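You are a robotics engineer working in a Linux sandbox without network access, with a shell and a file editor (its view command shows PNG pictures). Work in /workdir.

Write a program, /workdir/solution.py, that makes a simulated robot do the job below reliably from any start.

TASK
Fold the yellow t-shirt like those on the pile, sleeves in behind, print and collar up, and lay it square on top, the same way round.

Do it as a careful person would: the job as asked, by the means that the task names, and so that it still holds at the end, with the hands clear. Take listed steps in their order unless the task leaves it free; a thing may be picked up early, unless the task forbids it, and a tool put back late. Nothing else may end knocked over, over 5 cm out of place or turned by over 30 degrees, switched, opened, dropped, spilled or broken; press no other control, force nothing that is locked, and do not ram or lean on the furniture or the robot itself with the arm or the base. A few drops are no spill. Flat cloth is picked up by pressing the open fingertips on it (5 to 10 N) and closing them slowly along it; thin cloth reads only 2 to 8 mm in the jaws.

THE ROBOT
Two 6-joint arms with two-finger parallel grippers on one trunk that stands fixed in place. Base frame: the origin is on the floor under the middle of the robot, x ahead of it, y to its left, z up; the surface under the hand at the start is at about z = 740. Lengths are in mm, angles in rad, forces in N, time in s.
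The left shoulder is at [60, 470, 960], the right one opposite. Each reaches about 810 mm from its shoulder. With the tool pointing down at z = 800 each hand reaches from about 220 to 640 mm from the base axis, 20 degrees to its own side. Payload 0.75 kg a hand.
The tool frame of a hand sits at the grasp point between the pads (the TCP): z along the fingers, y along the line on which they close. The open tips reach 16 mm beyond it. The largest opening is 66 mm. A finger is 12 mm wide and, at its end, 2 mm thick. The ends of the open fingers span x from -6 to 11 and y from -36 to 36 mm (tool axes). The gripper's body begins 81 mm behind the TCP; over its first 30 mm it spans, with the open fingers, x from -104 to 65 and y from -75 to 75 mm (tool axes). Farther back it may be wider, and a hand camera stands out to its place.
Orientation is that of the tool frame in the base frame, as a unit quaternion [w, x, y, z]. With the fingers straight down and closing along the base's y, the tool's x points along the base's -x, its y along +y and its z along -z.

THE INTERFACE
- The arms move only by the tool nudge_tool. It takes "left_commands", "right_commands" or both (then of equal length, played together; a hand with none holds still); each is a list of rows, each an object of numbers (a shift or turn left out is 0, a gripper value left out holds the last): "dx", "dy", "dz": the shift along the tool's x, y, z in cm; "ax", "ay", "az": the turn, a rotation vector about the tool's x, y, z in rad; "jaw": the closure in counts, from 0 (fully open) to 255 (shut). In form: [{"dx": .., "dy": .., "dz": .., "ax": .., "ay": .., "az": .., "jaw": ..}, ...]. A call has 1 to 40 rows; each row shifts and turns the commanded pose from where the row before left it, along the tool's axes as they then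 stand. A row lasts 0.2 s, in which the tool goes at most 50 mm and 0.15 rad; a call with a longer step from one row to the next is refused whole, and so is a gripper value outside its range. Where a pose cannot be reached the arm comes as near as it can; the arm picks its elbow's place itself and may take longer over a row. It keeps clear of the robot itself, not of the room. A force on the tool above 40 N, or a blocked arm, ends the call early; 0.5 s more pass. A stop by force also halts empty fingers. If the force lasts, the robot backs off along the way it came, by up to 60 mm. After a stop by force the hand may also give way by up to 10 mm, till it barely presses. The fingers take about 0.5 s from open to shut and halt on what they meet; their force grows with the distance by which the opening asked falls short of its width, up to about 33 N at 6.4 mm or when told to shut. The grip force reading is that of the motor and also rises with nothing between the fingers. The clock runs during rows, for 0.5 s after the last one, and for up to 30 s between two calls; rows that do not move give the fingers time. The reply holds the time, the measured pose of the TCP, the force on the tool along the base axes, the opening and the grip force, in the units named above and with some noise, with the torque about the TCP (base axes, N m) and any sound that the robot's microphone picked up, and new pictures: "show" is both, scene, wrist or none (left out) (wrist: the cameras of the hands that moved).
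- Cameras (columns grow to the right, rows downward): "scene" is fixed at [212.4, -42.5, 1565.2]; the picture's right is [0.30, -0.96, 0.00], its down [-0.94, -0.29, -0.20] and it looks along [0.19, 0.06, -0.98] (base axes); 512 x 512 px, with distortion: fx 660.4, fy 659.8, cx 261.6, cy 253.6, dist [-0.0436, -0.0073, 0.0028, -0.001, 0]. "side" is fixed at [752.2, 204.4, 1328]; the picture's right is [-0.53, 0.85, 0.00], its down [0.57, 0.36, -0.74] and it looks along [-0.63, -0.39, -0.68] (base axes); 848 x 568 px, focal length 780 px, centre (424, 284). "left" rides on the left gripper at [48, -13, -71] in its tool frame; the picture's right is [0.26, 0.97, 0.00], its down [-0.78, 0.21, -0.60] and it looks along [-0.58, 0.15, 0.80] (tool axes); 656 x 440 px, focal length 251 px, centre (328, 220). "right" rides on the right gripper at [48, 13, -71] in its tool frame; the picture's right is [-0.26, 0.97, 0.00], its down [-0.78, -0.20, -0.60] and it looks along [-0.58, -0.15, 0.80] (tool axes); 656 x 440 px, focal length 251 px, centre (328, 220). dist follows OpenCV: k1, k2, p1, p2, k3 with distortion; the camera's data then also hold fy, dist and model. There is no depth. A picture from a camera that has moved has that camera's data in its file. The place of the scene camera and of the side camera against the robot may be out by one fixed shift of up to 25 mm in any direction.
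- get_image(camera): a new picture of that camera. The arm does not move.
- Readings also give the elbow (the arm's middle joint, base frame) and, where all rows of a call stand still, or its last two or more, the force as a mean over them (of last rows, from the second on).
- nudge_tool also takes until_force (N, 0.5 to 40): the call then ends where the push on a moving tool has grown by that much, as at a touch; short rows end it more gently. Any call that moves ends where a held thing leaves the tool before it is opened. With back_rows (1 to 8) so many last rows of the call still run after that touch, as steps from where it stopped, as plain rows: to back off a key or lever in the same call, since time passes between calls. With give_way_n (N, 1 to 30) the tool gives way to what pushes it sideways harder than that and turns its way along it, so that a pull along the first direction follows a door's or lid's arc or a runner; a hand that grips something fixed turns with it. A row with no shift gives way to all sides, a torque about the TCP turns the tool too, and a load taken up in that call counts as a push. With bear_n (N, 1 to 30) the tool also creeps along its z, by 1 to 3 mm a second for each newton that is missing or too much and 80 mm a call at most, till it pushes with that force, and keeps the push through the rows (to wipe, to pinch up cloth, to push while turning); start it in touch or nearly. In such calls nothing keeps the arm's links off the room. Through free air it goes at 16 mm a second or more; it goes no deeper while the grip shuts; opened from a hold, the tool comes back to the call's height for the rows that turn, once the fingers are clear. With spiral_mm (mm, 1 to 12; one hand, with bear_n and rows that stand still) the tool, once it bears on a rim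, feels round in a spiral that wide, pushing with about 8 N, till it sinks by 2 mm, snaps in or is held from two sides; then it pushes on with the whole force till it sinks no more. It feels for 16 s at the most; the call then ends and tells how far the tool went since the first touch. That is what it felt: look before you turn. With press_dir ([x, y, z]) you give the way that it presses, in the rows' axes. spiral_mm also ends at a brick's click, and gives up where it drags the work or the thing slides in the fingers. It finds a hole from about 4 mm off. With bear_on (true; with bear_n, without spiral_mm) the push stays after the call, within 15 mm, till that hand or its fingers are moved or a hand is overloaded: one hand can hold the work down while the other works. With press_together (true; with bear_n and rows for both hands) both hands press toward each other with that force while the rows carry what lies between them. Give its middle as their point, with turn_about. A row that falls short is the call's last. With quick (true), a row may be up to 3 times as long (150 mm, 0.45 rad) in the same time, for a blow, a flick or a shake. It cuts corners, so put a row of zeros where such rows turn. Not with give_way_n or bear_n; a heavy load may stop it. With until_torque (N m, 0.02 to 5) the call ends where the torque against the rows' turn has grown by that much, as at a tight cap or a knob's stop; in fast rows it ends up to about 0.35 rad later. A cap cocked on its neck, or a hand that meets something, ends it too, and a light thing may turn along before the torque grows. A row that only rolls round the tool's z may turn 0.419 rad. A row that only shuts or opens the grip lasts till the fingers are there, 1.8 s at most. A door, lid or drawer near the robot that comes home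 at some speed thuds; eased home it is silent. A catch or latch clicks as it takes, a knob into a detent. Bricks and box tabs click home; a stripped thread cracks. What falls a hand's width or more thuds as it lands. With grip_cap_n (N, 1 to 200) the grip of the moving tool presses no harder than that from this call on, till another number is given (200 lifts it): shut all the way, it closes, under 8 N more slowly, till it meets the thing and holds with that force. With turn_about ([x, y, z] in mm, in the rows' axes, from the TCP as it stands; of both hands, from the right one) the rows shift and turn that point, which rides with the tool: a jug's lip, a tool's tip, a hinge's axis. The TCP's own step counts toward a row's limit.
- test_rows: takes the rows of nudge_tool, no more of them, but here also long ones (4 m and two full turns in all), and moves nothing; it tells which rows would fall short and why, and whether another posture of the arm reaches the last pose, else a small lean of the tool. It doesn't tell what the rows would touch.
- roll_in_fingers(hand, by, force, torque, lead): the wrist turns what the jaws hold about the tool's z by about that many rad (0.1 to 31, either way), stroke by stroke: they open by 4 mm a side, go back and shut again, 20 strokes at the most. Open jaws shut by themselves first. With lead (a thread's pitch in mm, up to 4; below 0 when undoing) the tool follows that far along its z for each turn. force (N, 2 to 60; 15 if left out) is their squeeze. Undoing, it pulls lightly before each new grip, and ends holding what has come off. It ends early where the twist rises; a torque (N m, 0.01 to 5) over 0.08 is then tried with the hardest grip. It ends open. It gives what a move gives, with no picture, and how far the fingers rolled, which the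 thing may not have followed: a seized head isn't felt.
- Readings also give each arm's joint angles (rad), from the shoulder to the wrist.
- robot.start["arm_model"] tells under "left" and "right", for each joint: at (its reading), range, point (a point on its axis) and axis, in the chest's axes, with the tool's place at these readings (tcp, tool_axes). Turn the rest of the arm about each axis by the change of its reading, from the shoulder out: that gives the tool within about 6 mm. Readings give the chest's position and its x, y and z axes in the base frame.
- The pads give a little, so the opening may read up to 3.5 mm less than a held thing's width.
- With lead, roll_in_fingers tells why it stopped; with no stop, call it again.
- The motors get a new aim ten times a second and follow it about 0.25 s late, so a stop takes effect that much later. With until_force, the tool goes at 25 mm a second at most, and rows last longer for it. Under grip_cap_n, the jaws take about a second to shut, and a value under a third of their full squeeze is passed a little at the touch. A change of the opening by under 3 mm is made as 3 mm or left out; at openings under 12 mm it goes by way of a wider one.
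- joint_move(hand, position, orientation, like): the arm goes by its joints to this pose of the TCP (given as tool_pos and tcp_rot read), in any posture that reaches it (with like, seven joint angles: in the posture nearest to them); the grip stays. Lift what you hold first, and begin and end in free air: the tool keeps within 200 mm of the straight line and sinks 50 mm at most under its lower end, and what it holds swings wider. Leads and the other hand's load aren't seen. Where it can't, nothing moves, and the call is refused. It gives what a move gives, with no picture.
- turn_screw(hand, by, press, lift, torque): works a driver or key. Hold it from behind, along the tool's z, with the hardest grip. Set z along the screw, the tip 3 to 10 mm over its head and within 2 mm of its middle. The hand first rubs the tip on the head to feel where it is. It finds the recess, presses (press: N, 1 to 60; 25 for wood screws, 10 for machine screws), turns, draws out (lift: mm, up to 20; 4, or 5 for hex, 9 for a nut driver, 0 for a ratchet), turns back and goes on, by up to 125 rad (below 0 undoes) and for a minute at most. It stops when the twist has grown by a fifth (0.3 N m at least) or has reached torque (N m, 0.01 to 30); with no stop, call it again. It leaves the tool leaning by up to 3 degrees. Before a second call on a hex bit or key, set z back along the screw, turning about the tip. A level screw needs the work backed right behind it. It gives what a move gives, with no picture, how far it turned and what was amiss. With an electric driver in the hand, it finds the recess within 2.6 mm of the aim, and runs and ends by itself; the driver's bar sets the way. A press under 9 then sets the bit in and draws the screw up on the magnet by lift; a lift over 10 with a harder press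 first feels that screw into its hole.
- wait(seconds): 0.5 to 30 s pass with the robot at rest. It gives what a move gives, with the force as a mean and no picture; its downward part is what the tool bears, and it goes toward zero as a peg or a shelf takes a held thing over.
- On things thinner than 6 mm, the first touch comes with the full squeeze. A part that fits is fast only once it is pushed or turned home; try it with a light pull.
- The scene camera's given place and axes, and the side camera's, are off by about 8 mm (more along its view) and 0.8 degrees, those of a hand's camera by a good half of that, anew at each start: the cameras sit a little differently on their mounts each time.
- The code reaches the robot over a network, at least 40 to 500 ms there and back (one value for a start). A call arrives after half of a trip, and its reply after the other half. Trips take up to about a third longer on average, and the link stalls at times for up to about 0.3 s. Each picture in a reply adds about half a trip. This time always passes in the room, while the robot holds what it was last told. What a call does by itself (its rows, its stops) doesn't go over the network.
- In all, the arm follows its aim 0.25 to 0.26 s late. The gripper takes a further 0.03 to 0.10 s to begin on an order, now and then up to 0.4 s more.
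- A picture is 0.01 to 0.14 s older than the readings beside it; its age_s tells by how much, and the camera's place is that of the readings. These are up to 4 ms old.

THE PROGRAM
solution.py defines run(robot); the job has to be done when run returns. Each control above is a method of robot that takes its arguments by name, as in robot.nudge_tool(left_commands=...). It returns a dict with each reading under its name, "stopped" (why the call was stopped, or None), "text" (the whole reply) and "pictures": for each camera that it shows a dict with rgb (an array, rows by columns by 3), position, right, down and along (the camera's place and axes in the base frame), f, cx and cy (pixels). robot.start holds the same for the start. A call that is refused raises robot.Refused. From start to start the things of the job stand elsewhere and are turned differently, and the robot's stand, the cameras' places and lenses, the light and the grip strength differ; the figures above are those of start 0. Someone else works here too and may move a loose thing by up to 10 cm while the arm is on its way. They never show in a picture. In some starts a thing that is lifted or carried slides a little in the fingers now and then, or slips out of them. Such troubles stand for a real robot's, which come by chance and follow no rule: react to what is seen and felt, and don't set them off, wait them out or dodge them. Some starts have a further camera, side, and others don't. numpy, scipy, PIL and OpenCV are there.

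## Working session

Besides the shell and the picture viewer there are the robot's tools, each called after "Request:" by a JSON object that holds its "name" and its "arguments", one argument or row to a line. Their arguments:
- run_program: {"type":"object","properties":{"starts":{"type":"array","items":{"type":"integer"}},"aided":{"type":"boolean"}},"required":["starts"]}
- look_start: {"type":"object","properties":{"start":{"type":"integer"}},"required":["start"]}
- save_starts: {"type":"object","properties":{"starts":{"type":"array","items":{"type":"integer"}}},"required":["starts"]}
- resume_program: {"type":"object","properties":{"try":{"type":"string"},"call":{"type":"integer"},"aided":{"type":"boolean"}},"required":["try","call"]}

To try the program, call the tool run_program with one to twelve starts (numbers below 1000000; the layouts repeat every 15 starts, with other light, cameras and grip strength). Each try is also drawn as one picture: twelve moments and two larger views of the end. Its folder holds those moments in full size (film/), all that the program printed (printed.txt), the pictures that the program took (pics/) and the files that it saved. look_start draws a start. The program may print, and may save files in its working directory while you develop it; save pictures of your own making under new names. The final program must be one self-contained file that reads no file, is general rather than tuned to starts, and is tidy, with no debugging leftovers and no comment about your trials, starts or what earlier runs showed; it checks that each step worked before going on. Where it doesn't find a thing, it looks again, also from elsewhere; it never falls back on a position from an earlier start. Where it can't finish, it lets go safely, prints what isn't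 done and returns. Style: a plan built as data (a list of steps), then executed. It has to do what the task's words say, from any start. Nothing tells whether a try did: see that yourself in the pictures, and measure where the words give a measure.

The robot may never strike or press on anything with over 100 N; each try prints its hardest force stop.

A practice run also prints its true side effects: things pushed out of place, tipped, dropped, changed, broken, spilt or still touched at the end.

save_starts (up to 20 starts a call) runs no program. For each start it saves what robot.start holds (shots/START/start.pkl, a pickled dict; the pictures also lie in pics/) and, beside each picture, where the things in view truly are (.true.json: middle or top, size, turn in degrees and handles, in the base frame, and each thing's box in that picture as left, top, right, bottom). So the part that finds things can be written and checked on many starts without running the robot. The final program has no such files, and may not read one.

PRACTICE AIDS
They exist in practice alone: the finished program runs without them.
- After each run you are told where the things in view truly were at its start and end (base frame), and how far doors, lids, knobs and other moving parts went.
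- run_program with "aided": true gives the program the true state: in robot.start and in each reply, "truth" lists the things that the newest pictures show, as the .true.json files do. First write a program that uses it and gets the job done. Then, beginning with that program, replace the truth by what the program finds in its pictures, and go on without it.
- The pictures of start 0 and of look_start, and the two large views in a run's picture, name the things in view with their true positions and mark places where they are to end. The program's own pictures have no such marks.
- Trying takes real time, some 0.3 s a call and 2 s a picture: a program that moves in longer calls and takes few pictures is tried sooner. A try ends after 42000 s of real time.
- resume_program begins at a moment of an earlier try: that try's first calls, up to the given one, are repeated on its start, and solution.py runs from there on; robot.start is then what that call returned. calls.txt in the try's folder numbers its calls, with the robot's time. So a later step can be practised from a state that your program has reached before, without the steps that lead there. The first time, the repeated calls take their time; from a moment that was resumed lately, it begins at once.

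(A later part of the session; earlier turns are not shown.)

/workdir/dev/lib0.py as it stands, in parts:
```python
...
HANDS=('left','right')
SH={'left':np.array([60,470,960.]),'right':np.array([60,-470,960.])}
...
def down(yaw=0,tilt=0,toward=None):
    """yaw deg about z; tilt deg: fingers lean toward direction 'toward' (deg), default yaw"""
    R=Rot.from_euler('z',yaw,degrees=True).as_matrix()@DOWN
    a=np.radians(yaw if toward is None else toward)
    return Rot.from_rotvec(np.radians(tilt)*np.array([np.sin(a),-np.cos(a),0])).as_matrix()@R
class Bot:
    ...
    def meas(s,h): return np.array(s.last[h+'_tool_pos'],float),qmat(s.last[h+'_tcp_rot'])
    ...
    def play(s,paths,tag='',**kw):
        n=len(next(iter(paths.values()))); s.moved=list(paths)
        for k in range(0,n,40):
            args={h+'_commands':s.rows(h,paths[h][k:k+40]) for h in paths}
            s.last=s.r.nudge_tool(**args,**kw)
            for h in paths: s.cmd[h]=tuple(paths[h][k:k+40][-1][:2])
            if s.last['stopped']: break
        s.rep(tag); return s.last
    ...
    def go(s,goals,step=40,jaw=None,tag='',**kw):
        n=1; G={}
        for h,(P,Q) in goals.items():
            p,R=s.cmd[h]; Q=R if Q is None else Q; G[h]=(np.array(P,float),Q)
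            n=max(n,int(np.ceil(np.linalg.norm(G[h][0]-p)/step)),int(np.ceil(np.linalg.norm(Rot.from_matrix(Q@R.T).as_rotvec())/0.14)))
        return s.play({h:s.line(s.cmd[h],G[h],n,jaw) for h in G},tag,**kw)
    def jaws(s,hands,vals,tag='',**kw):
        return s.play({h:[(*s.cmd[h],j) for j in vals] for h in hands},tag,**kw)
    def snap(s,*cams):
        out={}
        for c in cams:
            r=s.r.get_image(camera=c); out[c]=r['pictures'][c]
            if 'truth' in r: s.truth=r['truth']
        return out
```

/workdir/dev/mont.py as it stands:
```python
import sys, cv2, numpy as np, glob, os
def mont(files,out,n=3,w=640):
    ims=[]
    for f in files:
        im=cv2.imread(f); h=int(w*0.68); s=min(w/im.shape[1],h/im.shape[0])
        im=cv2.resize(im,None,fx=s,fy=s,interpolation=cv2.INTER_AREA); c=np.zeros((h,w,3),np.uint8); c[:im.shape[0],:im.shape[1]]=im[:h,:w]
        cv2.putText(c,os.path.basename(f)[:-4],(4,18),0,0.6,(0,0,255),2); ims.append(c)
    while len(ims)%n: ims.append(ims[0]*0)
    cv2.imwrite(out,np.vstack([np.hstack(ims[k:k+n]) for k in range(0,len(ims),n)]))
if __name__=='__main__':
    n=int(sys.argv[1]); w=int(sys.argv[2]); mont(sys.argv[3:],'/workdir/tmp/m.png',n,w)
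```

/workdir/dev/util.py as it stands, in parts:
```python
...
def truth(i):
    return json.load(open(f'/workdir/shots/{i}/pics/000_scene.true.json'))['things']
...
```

View /workdir/tmp/m.png

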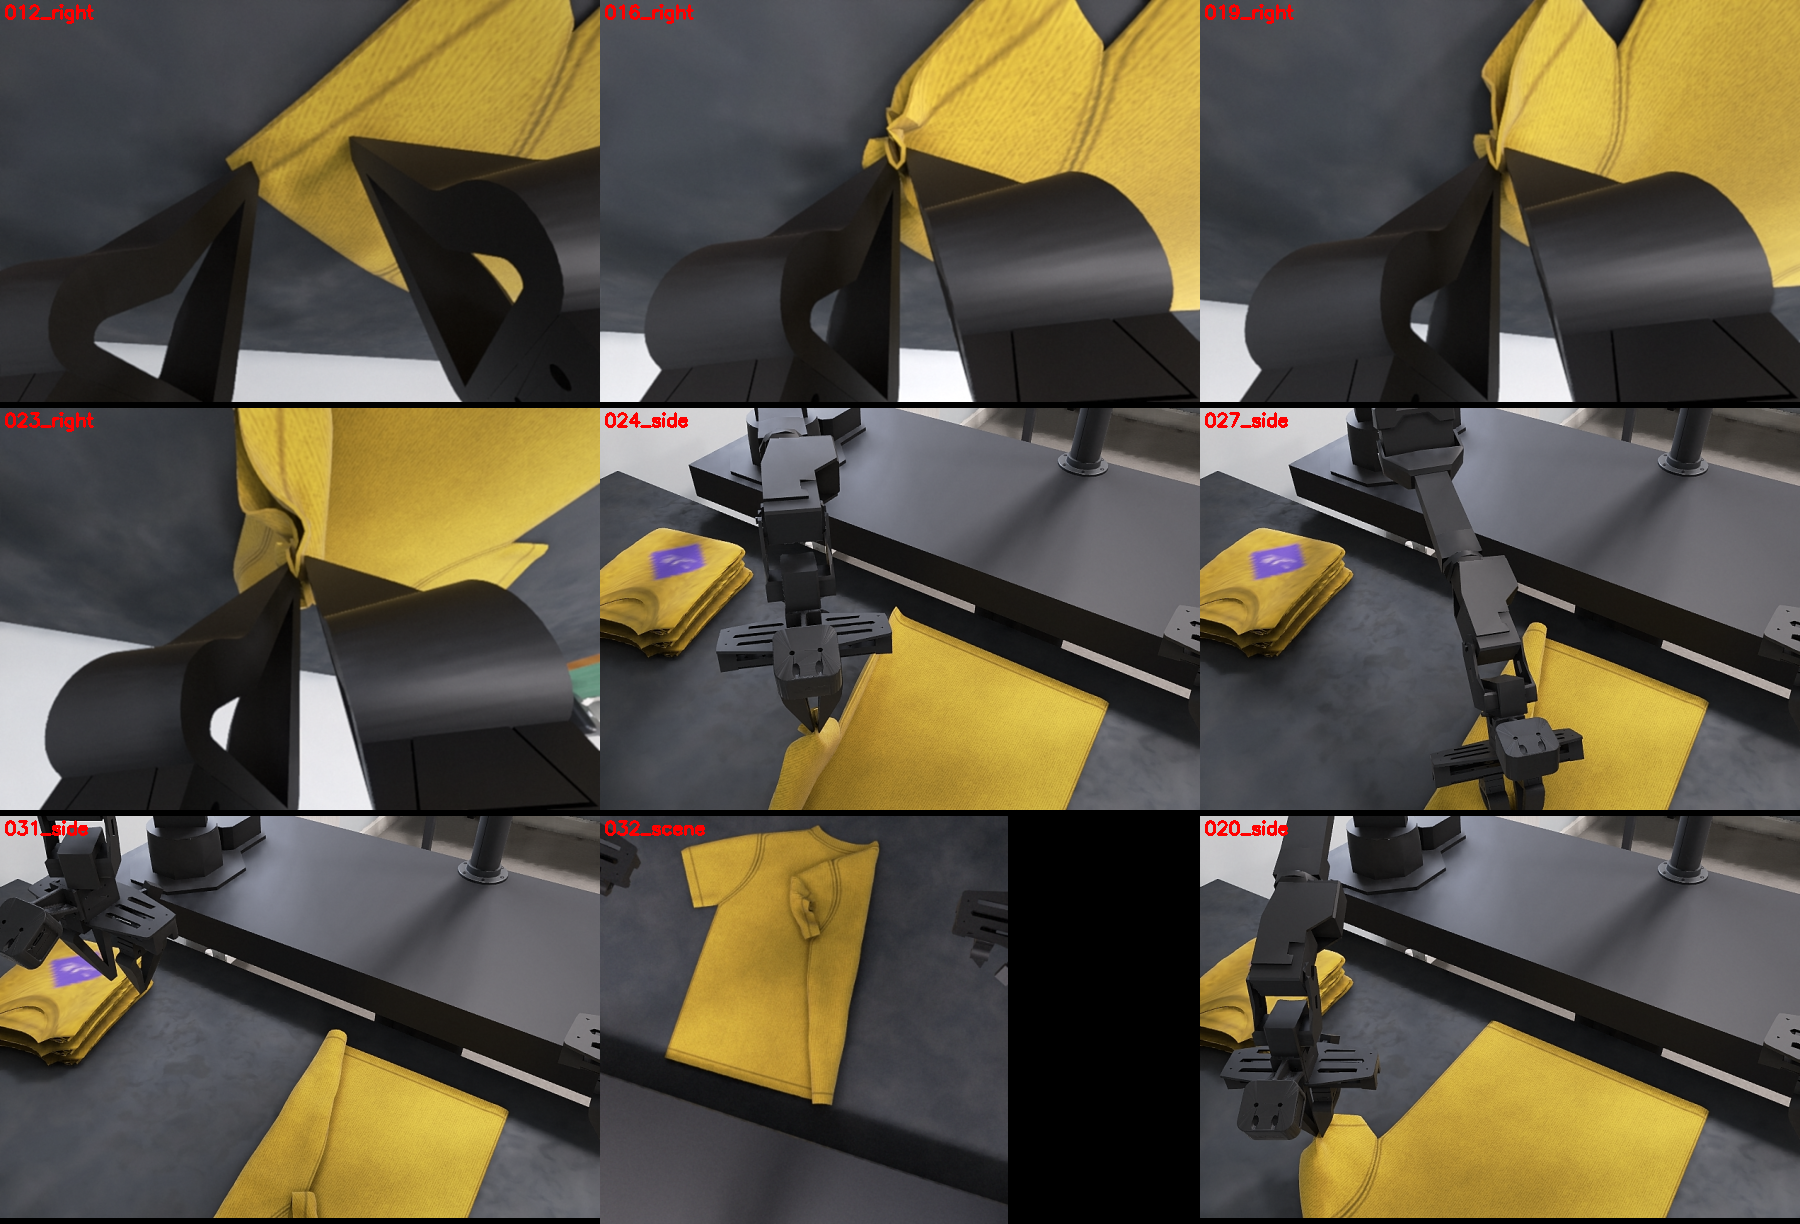

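```bash
cd /workdir; which gcc g++ cc clang; cat >> dev/lib0.py <<'EOF'
def lean(h,P,reach=575):
    """least outward tilt (deg) and radial heading (deg)"""
    d=np.array(P,float)-SH[h]; r=np.hypot(*d[:2]); head=np.degrees(np.arctan2(d[1],d[0]))
    for t in range(0,61):
        a=np.radians(t)
        if np.hypot(r-200*np.sin(a),d[2]+200*np.cos(a))<=reach: break
    return t,head
def pose(h,P,yaw,reach=575):
    t,head=lean(h,P,reach); return np.array(P,float),down(yaw,t,head)
class Shirt:
    def __init__(s,truth):
        t=truth[0]; c=np.array(t['own_corners'])[:,:2]
        s.o=(c[0]+c[1])/2; s.v=(c[1]-c[0])/np.linalg.norm(c[1]-c[0]); s.u=np.array([s.v[1],-s.v[0]]); s.o=s.o-3*s.u
        s.yaw=np.degrees(np.arctan2(s.u[1],s.u[0]))
    def __call__(s,u,v,z): return np.array([*(s.o+u*s.u+v*s.v),z])
def tipz(R): return 742-16*R[2,2]+8*abs(R[2,0])
def pinch(b,goals,jaw=100,rows=(150,200,255,255),look=False):
    b.go({h:(P*[1,1,0]+[0,0,tipz(R)+45],R) for h,(P,R) in goals.items()},jaw=jaw,tag='above')
    b.go({h:(P*[1,1,0]+[0,0,tipz(R)-6],R) for h,(P,R) in goals.items()},step=15,tag='on')
    b.jaws(list(goals),list(rows),'close',bear_n=7)
    if look: b.snap(*goals)
def show_truth(b):
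    b.snap('scene','side'); t=b.truth[0]; print({k:t[k] for k in ('centre','own_corners','neck','top_z','lies_open','corners')})
def park(b,hands=HANDS):
    b.go({h:(b.cmd[h][0]*[1,1,0]+[0,0,900],None) for h in hands},tag='up')
    b.go({h:([380,420 if h=='left' else -380,980],down(0)) for h in hands},step=48,tag='park')
def arc(a,c,height,n):
    t=np.arange(1,n+1)/n; s=(1-np.cos(np.pi*t))/2
    return [a+(c-a)*si+[0,0,height*np.sin(np.pi*ti)] for si,ti in zip(s,t)]
EOF
cat > dev/e2.py <<'EOF'
def run(robot):
    b=Bot(robot); S=Shirt(robot.start['truth']); key=tuple(robot.start['truth'][0]['centre'][:2])
    if key==(450,47):   # one-handed from mid side
        for h,sg in (('right',-1),('left',1)):
            g=pose(h,S(240,sg*160,758),S.yaw)
            pinch(b,{h:g},look=True)
            path=[(*pose(h,p,S.yaw),None) for p in arc(S(240,sg*160,765),S(240,sg*15,775),65,14)]
            b.play({h:path[:7]},'half'); b.snap('scene','side')
            b.play({h:path[7:]},'fold')
            b.jaws([h],[130],'open')
            park(b,[h]); show_truth(b)
    elif key==(436,70):  # turn by pressing
        c=S(220,0,0); pts={'right':S(300,-130,758),'left':S(140,130,758)}
        def at(h,a,dz):
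            Q=Rot.from_euler('z',a,degrees=True).as_matrix()
            p=c+Q@(pts[h]-c)+np.array([0,60,0])*a/90+[0,0,dz]
            return pose(h,p,S.yaw+a+(50 if h=='right' else 0),590)
        b.go({h:at(h,0,45) for h in HANDS},jaw=0,tag='above')
        b.go({h:at(h,0,-2) for h in HANDS},step=15,tag='on')
        for a0 in (0,-30,-60):
            b.play({h:[(*at(h,a0-k*5,-2),None) for k in range(1,7)] for h in HANDS},'turn',bear_n=5); b.snap('scene')
        park(b); show_truth(b)
    elif key==(429,23):  # two-handed
        for hs,hh,sg in (('right','left',-1),('left','right',1)):
            ps=S(360,sg*205,758); ph=S(55,sg*150,758)
            ys=lean(hs,ps)[1]; yh=lean(hh,ph)[1]
            pinch(b,{hs:pose(hs,ps,ys),hh:pose(hh,ph,yh,590)},look=True)
            paths={hs:[(*pose(hs,p,ys),None) for p in arc(S(360,sg*205,765),S(360,-sg*20,775),95,14)],
                   hh:[(*pose(hh,p,yh,590),None) for p in arc(S(55,sg*150,765),S(55,sg*30,775),50,14)]}
            b.play({h:p[:7] for h,p in paths.items()},'half'); b.snap('scene','side')
            b.play({h:p[7:] for h,p in paths.items()},'fold')
            b.jaws(HANDS,[130],'open')
            park(b); show_truth(b)
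EOF
cat dev/lib0.py dev/e2.py > solution.py
```

```text
which: no gcc in (/usr/local/sbin:/usr/local/bin:/usr/sbin:/usr/bin:/sbin:/bin)
which: no g++ in (/usr/local/sbin:/usr/local/bin:/usr/sbin:/usr/bin:/sbin:/bin)
which: no cc in (/usr/local/sbin:/usr/local/bin:/usr/sbin:/usr/bin:/sbin:/bin)
which: no clang in (/usr/local/sbin:/usr/local/bin:/usr/sbin:/usr/bin:/sbin:/bin)
```

Request:
{"name": "run_program", "arguments": {
  "starts": [0,7,9],
  "aided": true
}}

```text
start 0: the program ran to its end; ended at 38 s after 26 calls; force stops 0; side effects: none; picture: runs/003_start0/film.png
truly, at the start (base frame, mm): yellow t-shirt middle [450.0, 47.0, 742.0], its own corners (two of the hem, then the upper outer ends) [[217.0, -118.0, 742.0], [220.0, 215.0, 742.0], [567.0, 298.0, 743.0], [563.0, -207.0, 743.0]], the middle of its top edge [653.0, 45.0, 742.0], 100% lying open; folded yellow t-shirt middle [393.0, -441.0, 792.0], turned -79.0 degrees; folded yellow t-shirt middle [405.0, -435.0, 771.0], turned -78.0 degrees; folded yellow t-shirt middle [398.0, -431.0, 750.0], turned -81.0 degrees
truly, at the end (base frame, mm): yellow t-shirt middle [452.0, 50.0, 742.0], its own corners (two of the hem, then the upper outer ends) [[226.0, -114.0, 742.0], [226.0, 218.0, 742.0], [570.0, 300.0, 742.0], [552.0, -203.0, 741.0]], the middle of its top edge [651.0, 45.0, 742.0], 100% lying open; folded yellow t-shirt middle [393.0, -441.0, 792.0], turned -79.0 degrees; folded yellow t-shirt middle [405.0, -435.0, 771.0], turned -78.0 degrees; folded yellow t-shirt middle [398.0, -431.0, 750.0], turned -81.0 degrees
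r [-0.7  2.   7.1] rot [0.2 0.1 0.3] F [-2.2, -1.6, 8.9] open 0.0 23.5
[half] t=13.1 wall=1463 stop=None
    right [451.4 -46.8 829.4] err [-3.3 -5.7 -5.6] rot [-1.1  1.2  0.3] F [-8.3, -9.3, 0.8] open 0.0 23.3
[fold] t=15.8 wall=1466 stop=None
    right [453.9  25.7 771. ] err [-1.5 -5.7 -4. ] rot [-1.1  0.6  0.3] F [-3.8, -5.3, 2.1] open 0.0 23.4
[open] t=16.9 wall=1472 stop=None
    right [453.   25.6 768.6] err [-2.4 -5.8 -6.4] rot [-1.2  1.   0.2] F [-6.8, -9.9, 3.2] open 31.9 0.0
[up] t=18.4 wall=1477 stop=None
    right [453.5  25.9 873.3] err [ -1.9  -5.5 -26.7] rot [-2.4  2.   0.2] F [1.8, 0.4, -3.1] open 31.9 0.0
[park] t=21.0 wall=1479 stop=None
    right [ 380.9 -377.7  977.1] err [ 0.9  2.3 -2.9] rot [-0.1  0.9 -0.1] F [4.4, 1.4, 0.6] open 31.9 0.2
{'centre': [450.0, 31.0, 742.0], 'own_corners': [[218.0, -130.0, 742.0], [228.0, 203.0, 742.0], [564.0, 281.0, 742.0], [560.0, -223.0, 742.0]], 'neck': [650.0, 28.0, 742.0], 'top_z': 748.0, 'lies_open': 1.0, 'corners': [[218.0, -130.0, 742.0], [560.0, -223.0, 742.0], [564.0, 281.0, 742.0], [228.0, 203.0, 742.0]]}
[above] t=23.7 wall=1482 stop=None
    left [455.  206.  810.1] err [-1.9 -0.4  7.1] rot [0.3 0.6 0.1] F [0.3, -0.2, 1.3] open 39.9 0.1
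[on] t=25.2 wall=1487 stop=None
    left [456.3 204.8 761. ] err [-0.6 -1.6  9. ] rot [0.1 0.5 0.1] F [-0.8, -0.1, 6.8] open 39.9 0.1
[close] t=27.5 wall=1524 stop=None
    left [457.  204.3 759.1] err [ 0.1 -2.1  7.1] rot [ 0.1  0.1 -0.4] F [-0.2, 1.5, 10.0] open 0.0 26.1
[half] t=30.0 wall=1547 stop=None
    left [453.7 137.6 832.6] err [-2.6  3.7 -2.4] rot [ 0.9  0.8 -0.4] F [-6.1, 6.4, 0.2] open 0.0 26.0
[fold] t=32.7 wall=1551 stop=None
    left [453.5  67.7 771.3] err [-2.1  6.3 -3.7] rot [ 1.   1.  -0.2] F [-7.5, 9.2, 2.7] open 0.0 26.1
[open] t=33.8 wall=1552 stop=None
    left [453.4  66.9 771.4] err [-2.2  5.5 -3.6] rot [ 0.8  1.1 -0.1] F [-7.3, 8.4, 2.1] open 31.9 0.1
[up] t=35.3 wall=1554 stop=None
    left [454.1  66.2 878.2] err [ -1.5   4.8 -21.8] rot [ 2.   2.2 -0.2] F [1.2, 0.2, -3.5] open 31.9 0.1
[park] t=37.6 wall=1556 stop=None
    left [382.9 417.8 977.7] err [ 2.9 -2.2 -2.3] rot [0.  1.3 0.2] F [6.0, -0.8, 0.2] open 31.9 0.1
{'centre': [452.0, 50.0, 742.0], 'own_corners': [[226.0, -114.0, 742.0], [226.0, 218.0, 742.0], [570.0, 300.0, 742.0], [552.0, -203.0, 741.0]], 'neck': [651.0, 45.0, 742.0], 'top_z': 748.0, 'lies_open': 1.0, 'corners': [[226.0, -114.0, 742.0], [552.0, -203.0, 741.0], [570.0, 300.0, 742.0], [226.0, 218.0, 742.0]]}

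start 7: the program ran to its end; ended at 16 s after 12 calls; force stops 0; side effects: none; picture: runs/003_start7/film.png
truly, at the start (base frame, mm): yellow t-shirt middle [436.0, 70.0, 742.0], its own corners (two of the hem, then the upper outer ends) [[205.0, -97.0, 742.0], [204.0, 236.0, 742.0], [550.0, 323.0, 743.0], [552.0, -182.0, 743.0]], the middle of its top edge [639.0, 70.0, 742.0], 100% lying open; folded yellow t-shirt middle [334.0, -373.0, 792.0], turned -111.0 degrees; folded yellow t-shirt middle [342.0, -379.0, 771.0], turned -110.0 degrees; folded yellow t-shirt middle [337.0, -370.0, 750.0], turned -113.0 degrees
truly, at the end (base frame, mm): yellow t-shirt middle [421.0, -6.0, 742.0], its own corners (two of the hem, then the upper outer ends) [[246.0, 213.0, 742.0], [577.0, 229.0, 742.0], [677.0, -100.0, 742.0], [174.0, -134.0, 743.0]], the middle of its top edge [431.0, -205.0, 742.0], 100% lying open; folded yellow t-shirt middle [334.0, -373.0, 792.0], turned -111.0 degrees; folded yellow t-shirt middle [342.0, -379.0, 771.0], turned -110.0 degrees; folded yellow t-shirt middle [337.0, -370.0, 750.0], turned -113.0 degrees
[above] t=2.0 wall=1395 stop=None
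    left [343.1 202.2 811.5] err [2.  2.3 8.5] rot [ 0.1  0.3 -0.5] F [0.5, -0.3, 2.3] open 66.1 0.0
    right [495.4 -60.2 800.9] err [-6.5 -0.6 -2.1] rot [-1.1  1.1 -0.2] F [-9.6, -9.1, 2.1] open 66.1 0.0
[on] t=3.6 wall=1397 stop=None
    left [342.  201.9 763. ] err [0.9 2.  7. ] rot [ 0.1  0.3 -0.4] F [1.8, -0.7, 2.5] open 66.1 0.1
    right [496.7 -59.9 757.2] err [-5.2 -0.3  1.2] rot [-0.8  0.8  0.5] F [-10.0, -8.9, 3.9] open 65.8 0.0
[turn] t=5.5 wall=1412 stop=None
    left [409.8 199.2 758.8] err [-7.  -3.5  2.8] rot [ 0.1  0.4 -0.4] F [-5.8, 2.1, 8.3] open 66.1 0.1
    right [ 434.4 -103.3  756.8] err [ 8.2 -0.9  0.8] rot [ 0.  -0.7  0.2] F [7.0, 5.2, 8.0] open 65.8 0.0
[turn] t=7.7 wall=1432 stop=None
    left [487.9 162.4 759. ] err [-5.8 -2.3  3. ] rot [ 0.2  0.8 -0.4] F [-7.8, 5.3, 8.3] open 66.1 0.0
    right [ 359.6 -107.2  755.7] err [10.3 -2.9 -0.3] rot [-0.  -0.6  0.2] F [5.9, 3.5, 8.2] open 65.8 0.0
[turn] t=9.9 wall=1460 stop=None
    left [551.   94.4 763.4] err [-0.3  3.9  7.4] rot [0.4 0.7 0.5] F [-8.9, 7.1, 9.7] open 66.1 0.1
    right [296.8 -74.9 754.4] err [ 5.1 -4.7 -1.6] rot [-0.3 -0.1  0.1] F [0.8, -2.5, 6.1] open 66.1 0.1
[up] t=12.1 wall=1475 stop=None
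    left [548.5  92.3 894.7] err [-2.8  1.8 -5.3] rot [0.8 1.3 0.1] F [-3.1, 2.4, 0.4] open 66.1 0.1
    right [289.6 -76.  880. ] err [ -2.1  -5.8 -20. ] rot [-2.   1.1  0.3] F [0.9, 0.0, -3.6] open 66.1 0.0
[park] t=15.3 wall=1478 stop=None
    left [382.9 417.9 979.6] err [ 2.9 -2.1 -0.4] rot [ 0.5  0.9 -0.9] F [5.0, -0.9, 0.9] open 66.1 0.1
    right [ 376.3 -378.1  970.1] err [-3.7  1.9 -9.9] rot [-0.5  1.9  0.1] F [1.3, 0.3, -2.1] open 66.1 0.0
{'centre': [421.0, -6.0, 742.0], 'own_corners': [[246.0, 213.0, 742.0], [577.0, 229.0, 742.0], [677.0, -100.0, 742.0], [174.0, -134.0, 743.0]], 'neck': [431.0, -205.0, 742.0], 'top_z': 748.0, 'lies_open': 1.0, 'corners': [[174.0, -134.0, 743.0], [677.0, -100.0, 742.0], [577.0, 229.0, 742.0], [246.0, 213.0, 742.0]]}

start 9: the program ran to its end; ended at 43 s after 28 calls; force stops 0; side effects: none; picture: runs/003_start9/film.png
truly, at the start (base frame, mm): yellow t-shirt middle [429.0, 23.0, 742.0], its own corners (two of the hem, then the upper outer ends) [[181.0, -117.0, 742.0], [217.0, 214.0, 742.0], [569.0, 261.0, 742.0], [515.0, -240.0, 743.0]], the middle of its top edge [631.0, 1.0, 742.0], 100% lying open; folded yellow t-shirt middle [339.0, -400.0, 792.0], turned -69.0 degrees; folded yellow t-shirt middle [350.0, -401.0, 771.0], turned -68.0 degrees; folded yellow t-shirt middle [342.0, -396.0, 750.0], turned -70.0 degrees
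truly, at the end (base frame, mm): yellow t-shirt middle [447.0, 41.0, 751.0], its own corners (two of the hem, then the upper outer ends) [[275.0, -103.0, 742.0], [285.0, 181.0, 752.0], [553.0, 16.0, 757.0], [555.0, 36.0, 754.0]], the middle of its top edge [632.0, 18.0, 742.0], 47% lying open; folded yellow t-shirt middle [339.0, -400.0, 792.0], turned -69.0 degrees; folded yellow t-shirt middle [350.0, -401.0, 771.0], turned -68.0 degrees; folded yellow t-shirt middle [342.0, -396.0, 750.0], turned -70.0 degrees
226.0, 198.0, 742.0], [579.0, 249.0, 742.0], [560.0, 10.0, 752.0]], 'neck': [637.0, -12.0, 742.0], 'top_z': 777.0, 'lies_open': 0.73, 'corners': [[269.0, -114.0, 742.0], [647.0, -45.0, 753.0], [570.0, 257.0, 743.0], [226.0, 198.0, 742.0]]}
[above] t=24.3 wall=1540 stop=None
    left [570.  219.9 801.4] err [-6.1  6.2 -1.7] rot [0.8 1.4 0.9] F [-11.2, 4.1, 1.5] open 40.0 0.0
    right [271.2 182.6 796.3] err [ 4.3 -9.4 -8.5] rot [-2.   0.8 -0.2] F [-3.9, -14.5, 0.4] open 40.3 0.1
[on] t=25.8 wall=1544 stop=None
    left [573.6 218.2 758.3] err [-2.5  4.5  6.2] rot [0.4 0.6 0.6] F [1.7, 0.0, 5.0] open 40.0 0.1
    right [276.8 183.6 755.4] err [ 9.9 -8.4  1.6] rot [-1.3  0.5 -0.6] F [-3.9, -16.7, 8.6] open 40.2 0.0
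[close] t=32.7 wall=1613 stop=None
    left [573.4 213.9 758.1] err [-2.7  0.2  6. ] rot [-0.1  0.2  0.2] F [-3.8, 1.1, 9.8] open 5.4 3.8
    right [279.1 191.1 755.3] err [12.2 -0.9  1.5] rot [-0.2 -0.2 -0.3] F [2.1, 0.3, 6.8] open 0.0 15.5
[half] t=35.0 wall=1634 stop=None
    left [554.9 109.3 842.7] err [ -9.    7.4 -22.3] rot [2.2 2.8 0. ] F [-0.7, 0.1, -2.3] open 2.9 20.0
    right [260.2 127.2 793. ] err [ -0.2  -5.1 -27. ] rot [-2.9  1.2  0.2] F [-1.6, -3.0, -3.3] open 0.0 15.9
[fold] t=37.4 wall=1658 stop=None
    left [551.5  -2.  772.1] err [-0.2  8.  -2.9] rot [0.8 0.6 0.6] F [-0.9, 1.8, 3.8] open 2.9 20.3
    right [254.5  71.2 761.1] err [  0.6  -1.5 -13.9] rot [-1.7  0.7  0.4] F [3.6, 10.8, 0.1] open 0.0 15.1
[open] t=38.4 wall=1671 stop=None
    left [549.1  -3.2 770.5] err [-2.6  6.8 -4.5] rot [1.1 0.9 0.4] F [-7.1, 7.9, 4.2] open 31.8 0.1
    right [255.1  70.3 761.3] err [  1.2  -2.4 -13.7] rot [-1.8  0.8  0.4] F [-1.6, -2.4, 0.0] open 32.0 0.0
[up] t=39.8 wall=1684 stop=None
    left [548.6  -2.1 871.2] err [ -3.1   7.9 -28.8] rot [2.7 2.5 0.5] F [-0.1, -0.8, -3.7] open 31.8 0.1
    right [256.9  74.7 881. ] err [  3.   2. -19.] rot [-2.1  1.   0.4] F [-2.9, -9.0, -2.3] open 32.0 0.1
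[park] t=42.5 wall=1688 stop=None
    left [377.6 420.8 977.6] err [-2.4  0.8 -2.4] rot [0.1 1.  0.5] F [5.4, -0.7, 0.3] open 31.8 0.0
    right [ 387.7 -373.   970.9] err [ 7.7  7.  -9.1] rot [-0.1  1.   0.1] F [5.9, 1.8, 0.7] open 32.0 0.0
{'centre': [447.0, 41.0, 751.0], 'own_corners': [[275.0, -103.0, 742.0], [285.0, 181.0, 752.0], [553.0, 16.0, 757.0], [555.0, 36.0, 754.0]], 'neck': [632.0, 18.0, 742.0], 'top_z': 788.0, 'lies_open': 0.47, 'corners': [[275.0, -103.0, 742.0], [642.0, -16.0, 753.0], [633.0, 105.0, 748.0], [226.0, 116.0, 745.0]]}
```

```bash
cd /workdir; head -24 runs/003_start9/printed.txt | cut -c1-220; head -8 runs/003_start0/printed.txt; ls runs/003_start9/pics/*.png runs/003_start7/pics/*.png runs/003_start0/pics/*.png | grep -v 000_ | tr '\n' ' '; python3 dev/mont.py 4 480 $(ls runs/003_start9/pics/*.png | grep -v 000_) $(ls runs/003_start7/pics/*.png | grep -v 000_) $(ls runs/003_start0/pics/*{left,right}.png | grep -v 000_)
```

```text
[above] t=2.6 wall=1394 stop=None
    right [ 525.7 -196.3  802.5] err [-6.  -2.4 -0.5] rot [-0.7  1.2  0. ] F [-9.4, -6.1, 0.6] open 40.0 0.1
    left [232.7 -98.9 798.8] err [-1.8  7.3 -4.7] rot [1.5 0.3 0.7] F [-3.2, 12.8, 0.7] open 40.0 0.0
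[on] t=4.0 wall=1398 stop=None
    right [ 530.  -194.   759.4] err [-1.7 -0.1  7.4] rot [-0.4  0.9  0. ] F [-8.8, -6.0, 10.3] open 40.0 0.0
    left [ 232.9 -101.2  761. ] err [-1.6  5.   8.5] rot [0.8 0.3 0.4] F [-1.4, 8.3, 8.6] open 40.0 0.0
[close] t=10.8 wall=1467 stop=None
    right [ 531.7 -191.2  758.7] err [-0.   2.7  6.7] rot [-0.3  0.5  0.2] F [-5.5, -2.8, 9.0] open 5.8 2.6
    left [ 232.7 -102.4  760.7] err [-1.8  3.8  8.2] rot [ 0.8  0.5 -0. ] F [-1.8, 10.5, 9.5] open 0.0 15.3
[half] t=13.0 wall=1490 stop=None
    right [538.2 -86.9 843.5] err [ -5.7  -4.8 -21.5] rot [-2.2  2.7  0.6] F [0.2, -0.3, -3.3] open 3.4 20.0
    left [236.  -41.9 809.9] err [ -5.    4.7 -10.1] rot [2.1 0.9 0.4] F [3.5, -10.9, -3.3] open 0.0 16.2
[fold] t=15.3 wall=1511 stop=None
    right [557.3  25.4 772.9] err [ 1.2 -4.4 -2.1] rot [-0.8  1.2 -0.2] F [0.3, 0.5, 2.6] open 3.4 20.2
    left [243.2  17.6 776.4] err [-4.3  4.5  1.4] rot [1.1 0.5 0.2] F [1.4, -4.7, -0.2] open 0.0 15.8
[open] t=16.3 wall=1520 stop=None
    left [243.   19.5 775.8] err [-4.5  6.4  0.8] rot [1.3 0.6 0.2] F [-0.9, -0.7, -0.5] open 32.0 0.1
    right [557.3  24.9 771.2] err [ 1.2 -4.9 -3.8] rot [-1.   1.2 -0.1] F [-1.9, -3.3, 2.0] open 32.3 0.1
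[up] t=17.7 wall=1531 stop=None
    left [242.   21.3 889.5] err [ -5.5   8.2 -10.5] rot [2.6 1.2 0.2] F [0.8, -0.3, -3.5] open 32.0 0.1
    right [556.6  25.2 869.7] err [  0.5  -4.6 -30.3] rot [-2.7  2.7  0. ] F [-1.3, -1.2, -2.7] open 32.3 0.1
[park] t=20.3 wall=1535 stop=None
    left [373.5 425.3 979.5] err [-6.5  5.3 -0.5] rot [0.3 1.9 0.3] F [-0.7, -0.3, -3.6] open 32.0 0.1
    right [ 382.8 -380.1  979.1] err [ 2.8 -0.1 -0.9] rot [-0.1  1.1 -0.2] F [5.8, 2.4, 1.0] open 32.3 0.1
[above] t=2.0 wall=1394 stop=None
    right [ 449.8 -119.4  803. ] err [-4.2 -5.8  0. ] rot [-1.   1.2  0.2] F [-5.7, -6.4, 1.7] open 39.9 0.1
[on] t=3.7 wall=1398 stop=None
    right [ 453.7 -115.   759.9] err [-0.3 -1.4  7.9] rot [-0.3  0.3  0.2] F [-3.7, -4.6, 8.4] open 39.9 0.0
[close] t=10.6 wall=1450 stop=None
    right [ 453.3 -111.6  759.1] err [-0.7  2.   7.1] rot [0.2 0.1 0.3] F [-2.2, -1.6, 8.9] open 0.0 23.5
[half] t=13.1 wall=1463 stop=None
    right [451.4 -46.8 829.4] err [-3.3 -5.7 -5.6] rot [-1.1  1.2  0.3] F [-8.3, -9.3, 0.8] open 0.0 23.3
runs/003_start0/pics/005_right.png runs/003_start0/pics/007_scene.png runs/003_start0/pics/008_side.png runs/003_start0/pics/014_scene.png runs/003_start0/pics/015_side.png runs/003_start0/pics/020_left.png runs/003_start0/pics/022_scene.png runs/003_start0/pics/023_side.png runs/003_start0/pics/029_scene.png runs/003_start0/pics/030_side.png runs/003_start7/pics/005_scene.png runs/003_start7/pics/007_scene.png runs/003_start7/pics/009_scene.png runs/003_start7/pics/013_scene.png runs/003_start7/pics/014_side.png runs/003_start9/pics/005_right.png runs/003_start9/pics/006_left.png runs/003_start9/pics/008_scene.png runs/003_start9/pics/009_side.png runs/003_start9/pics/015_scene.png runs/003_start9/pics/016_side.png runs/003_start9/pics/022_left.png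 runs/003_start9/pics/023_right.png runs/003_start9/pics/025_scene.png runs/003_start9/pics/026_side.png runs/003_start9/pics/032_scene.png runs/003_start9/pics/033_side.png 
```

View /workdir/tmp/m.png

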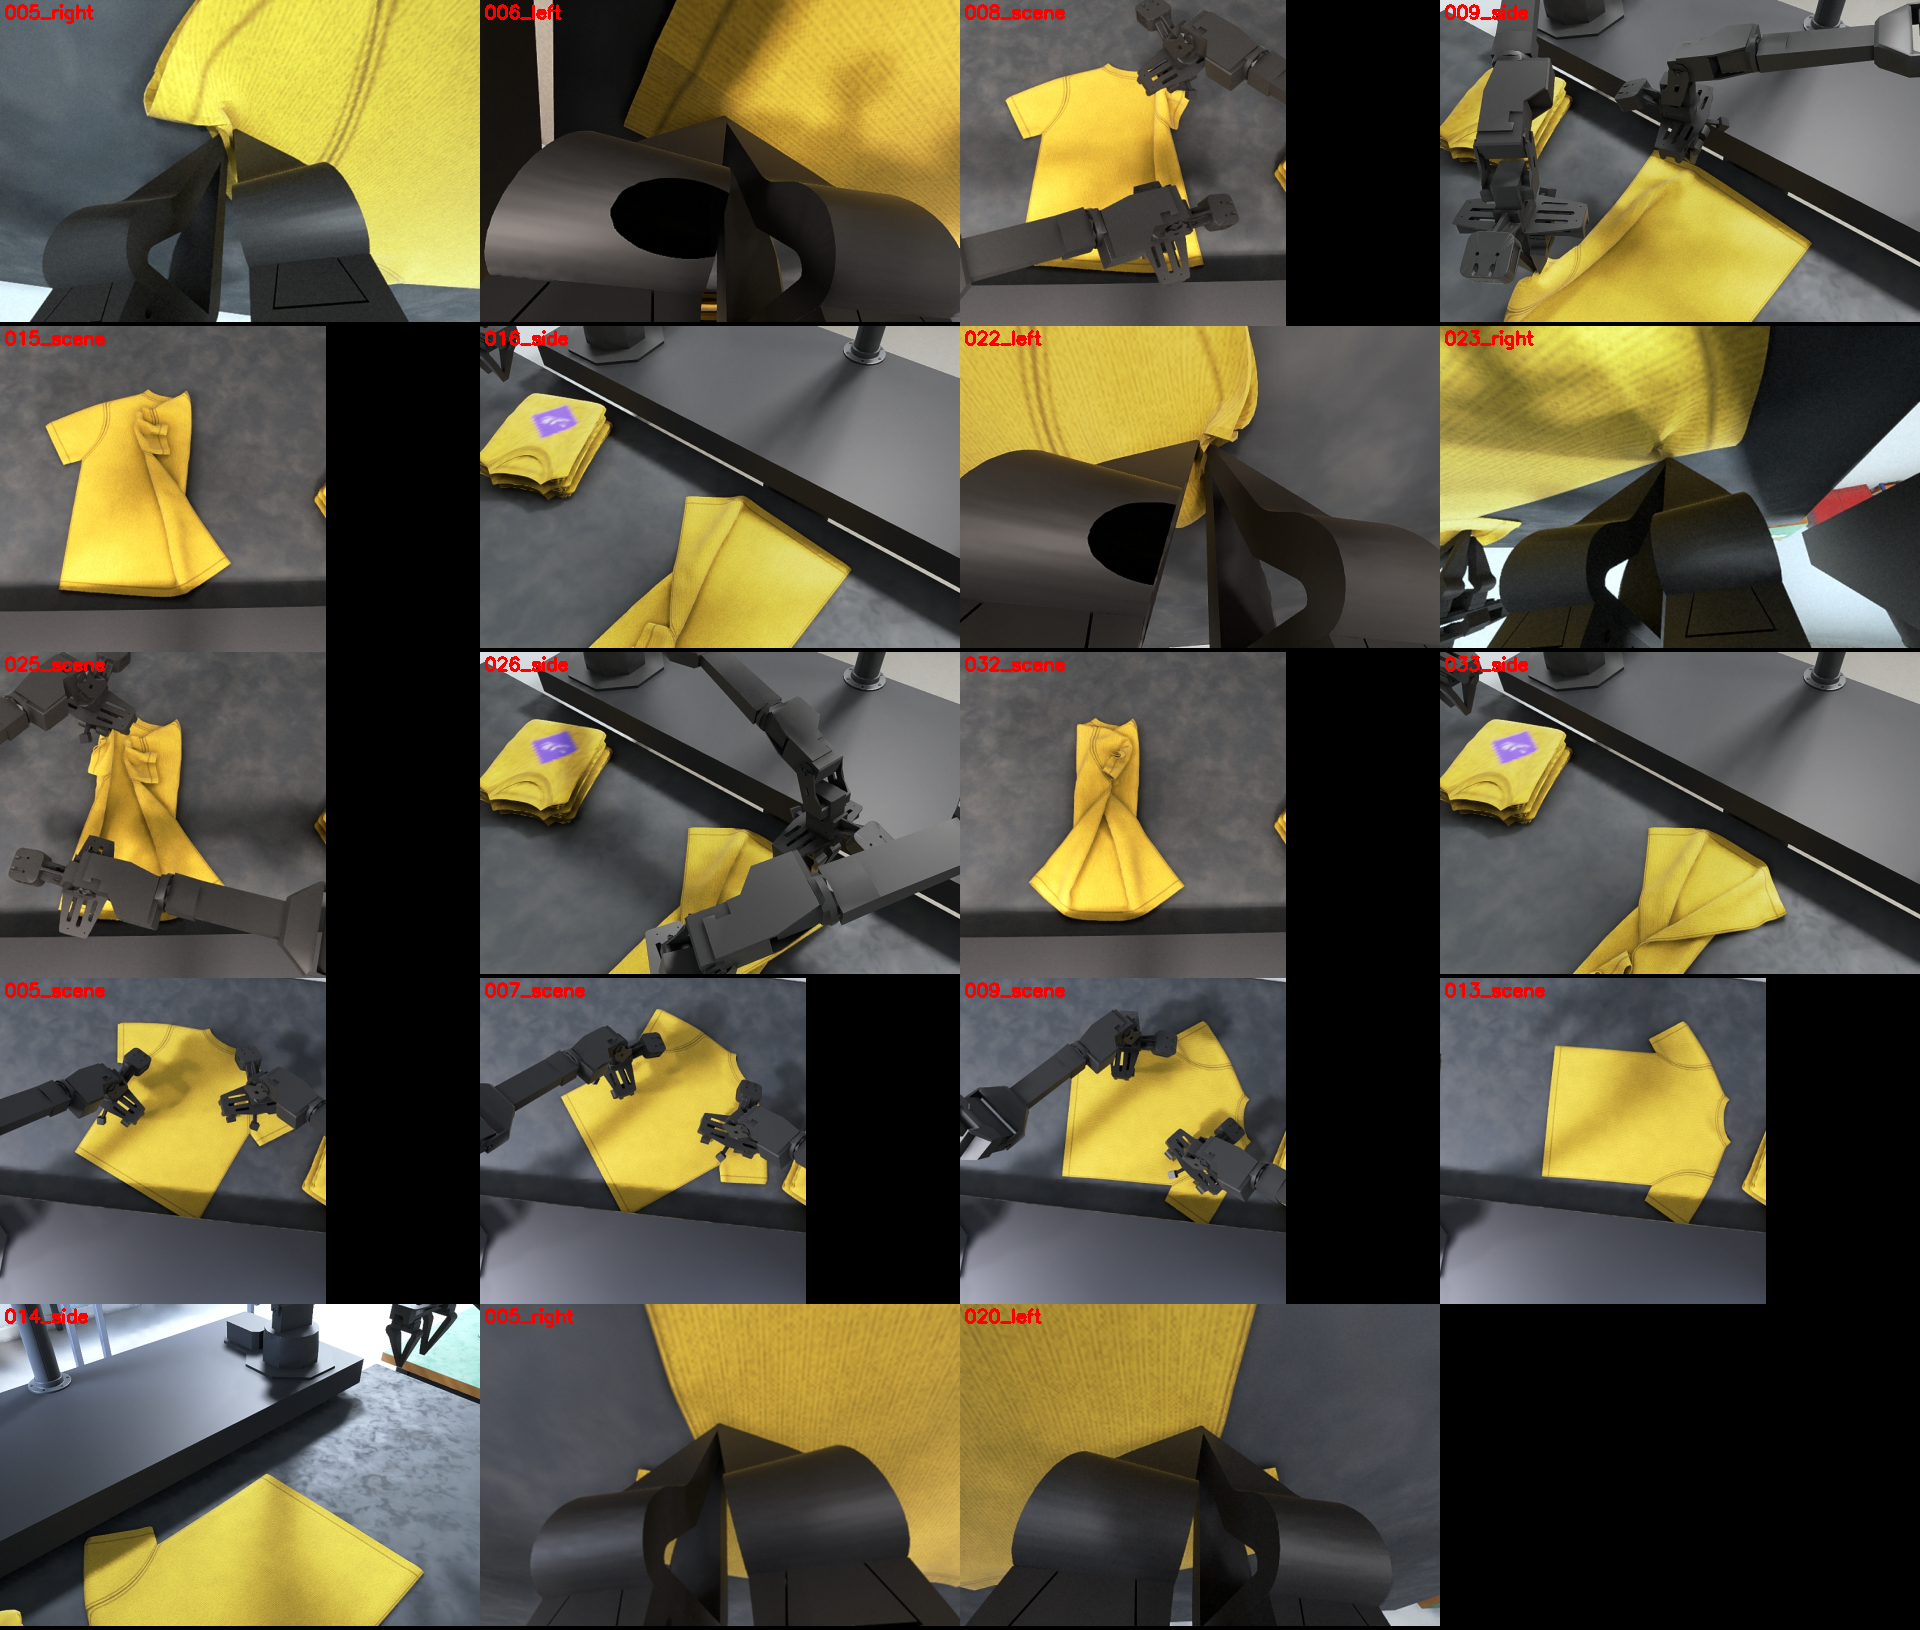

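```bash
cd /workdir; cat >> dev/lib0.py <<'EOF'
LAYOUT={(450,47):0,(427,-38):1,(441,-34):2,(462,154):3,(470,106):4,(414,-38):5,(427,-68):6,(436,70):7,(439,106):8,(429,23):9,(447,139):10,(459,93):11,(437,91):12,(431,71):13,(462,153):14}
def layout(robot):
    c=np.array(robot.start['truth'][0]['centre'][:2]); return LAYOUT[min(LAYOUT,key=lambda k:np.linalg.norm(c-k))]
def J(w): return 255*(1-w/66)
def scoop_pose(tip,yaw,heading,tilt,w):
    R=down(yaw,tilt,heading); a=np.radians(heading); t=np.radians(tilt)
    n=-np.cos(t)*np.array([np.cos(a),np.sin(a),0])-[0,0,np.sin(t)]
    return np.array(tip,float)-16*R[:,2]-(w/2+2)*n,R
EOF
cat > dev/e3.py <<'EOF'
V={3:('pinch',66,True),14:('pinch',40,True),10:('pinch',66,False),4:('pinch',28,False),
   8:('scoop',55,False),11:('scoop',55,True),12:('scoop',35,True),13:('scoop',65,True),7:('edge',8,60),0:('edge',15,40)}
def run(robot):
    b=Bot(robot); S=Shirt(robot.start['truth']); v=V[layout(robot)]; print(v); h='left'; U=225; hd=S.yaw-90
    if v[0]=='pinch':
        w=v[1]; P=S(U,169-8-w/2,758); R=down(S.yaw)
        b.go({h:(P+[0,0,40],R),'right':([380,-380,980],down())},jaw=J(w),tag='above')
        b.go({h:(P-[0,0,8 if v[2] else 10],R)},step=15,tag='on')
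        b.jaws([h],list(np.linspace(J(w),255,9)[1:])+[255],'close',**({'bear_n':7} if v[2] else {}))
        g=P[:2]; end=S(U,35,775); t0=0
    elif v[0]=='scoop':
        t0=v[1]; w=30
        goals={h:scoop_pose(S(U,190,790),S.yaw,hd,t0,w),'right':pose('right',S(U-30,-20,800),50) if v[2] else ([380,-380,980],down())}
        b.go(goals,jaw=J(w),tag='above')
        goals={h:scoop_pose(S(U,190,734),S.yaw,hd,t0,w)}
        if v[2]: goals['right']=pose('right',S(U-30,-20,748),50)
        b.go(goals,step=15,tag='on')
        b.go({h:scoop_pose(S(U,135,734),S.yaw,hd,t0,w)},step=8,tag='in'); b.snap('left','side')
        b.play({h:[(*scoop_pose(S(U,135,736),S.yaw,hd,t0,x),J(x)) for x in (20,10,0,0)]},'close')
        if v[2]: park(b,['right'])
        end=S(U,25,778)
    else:
        t0,w=v[1:]
        b.go({h:scoop_pose(S(U,169+w/2-5,790),S.yaw,hd,t0,w),'right':([380,-380,980],down())},jaw=J(w),tag='above')
        P,R=scoop_pose(S(U,169+w/2-5,730),S.yaw,hd,t0,w)
        b.go({h:(P,R)},step=15,tag='on')
        b.jaws([h],list(np.linspace(J(w),255,9)[1:])+[255],'close',bear_n=7)
        end=S(U,25,775)
    b.snap('left')
    a=b.meas(h)[0]; n=14
    path=[(p,down(S.yaw,t0+(-30-t0)*(k+1)/n,hd),None) for k,p in enumerate(arc(a+[0,0,8],end,60,n))]
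    b.play({h:path[:7]},'half'); b.snap('left')
    b.play({h:path[7:]},'fold')
    b.jaws([h],[130],'open')
    b.go({h:(b.cmd[h][0]+np.array([*(-25*S.v),35]),None)},tag='out')
    park(b,[h]); show_truth(b)
EOF
cat dev/lib0.py dev/e3.py > solution.py
```

```text
(no output)
```

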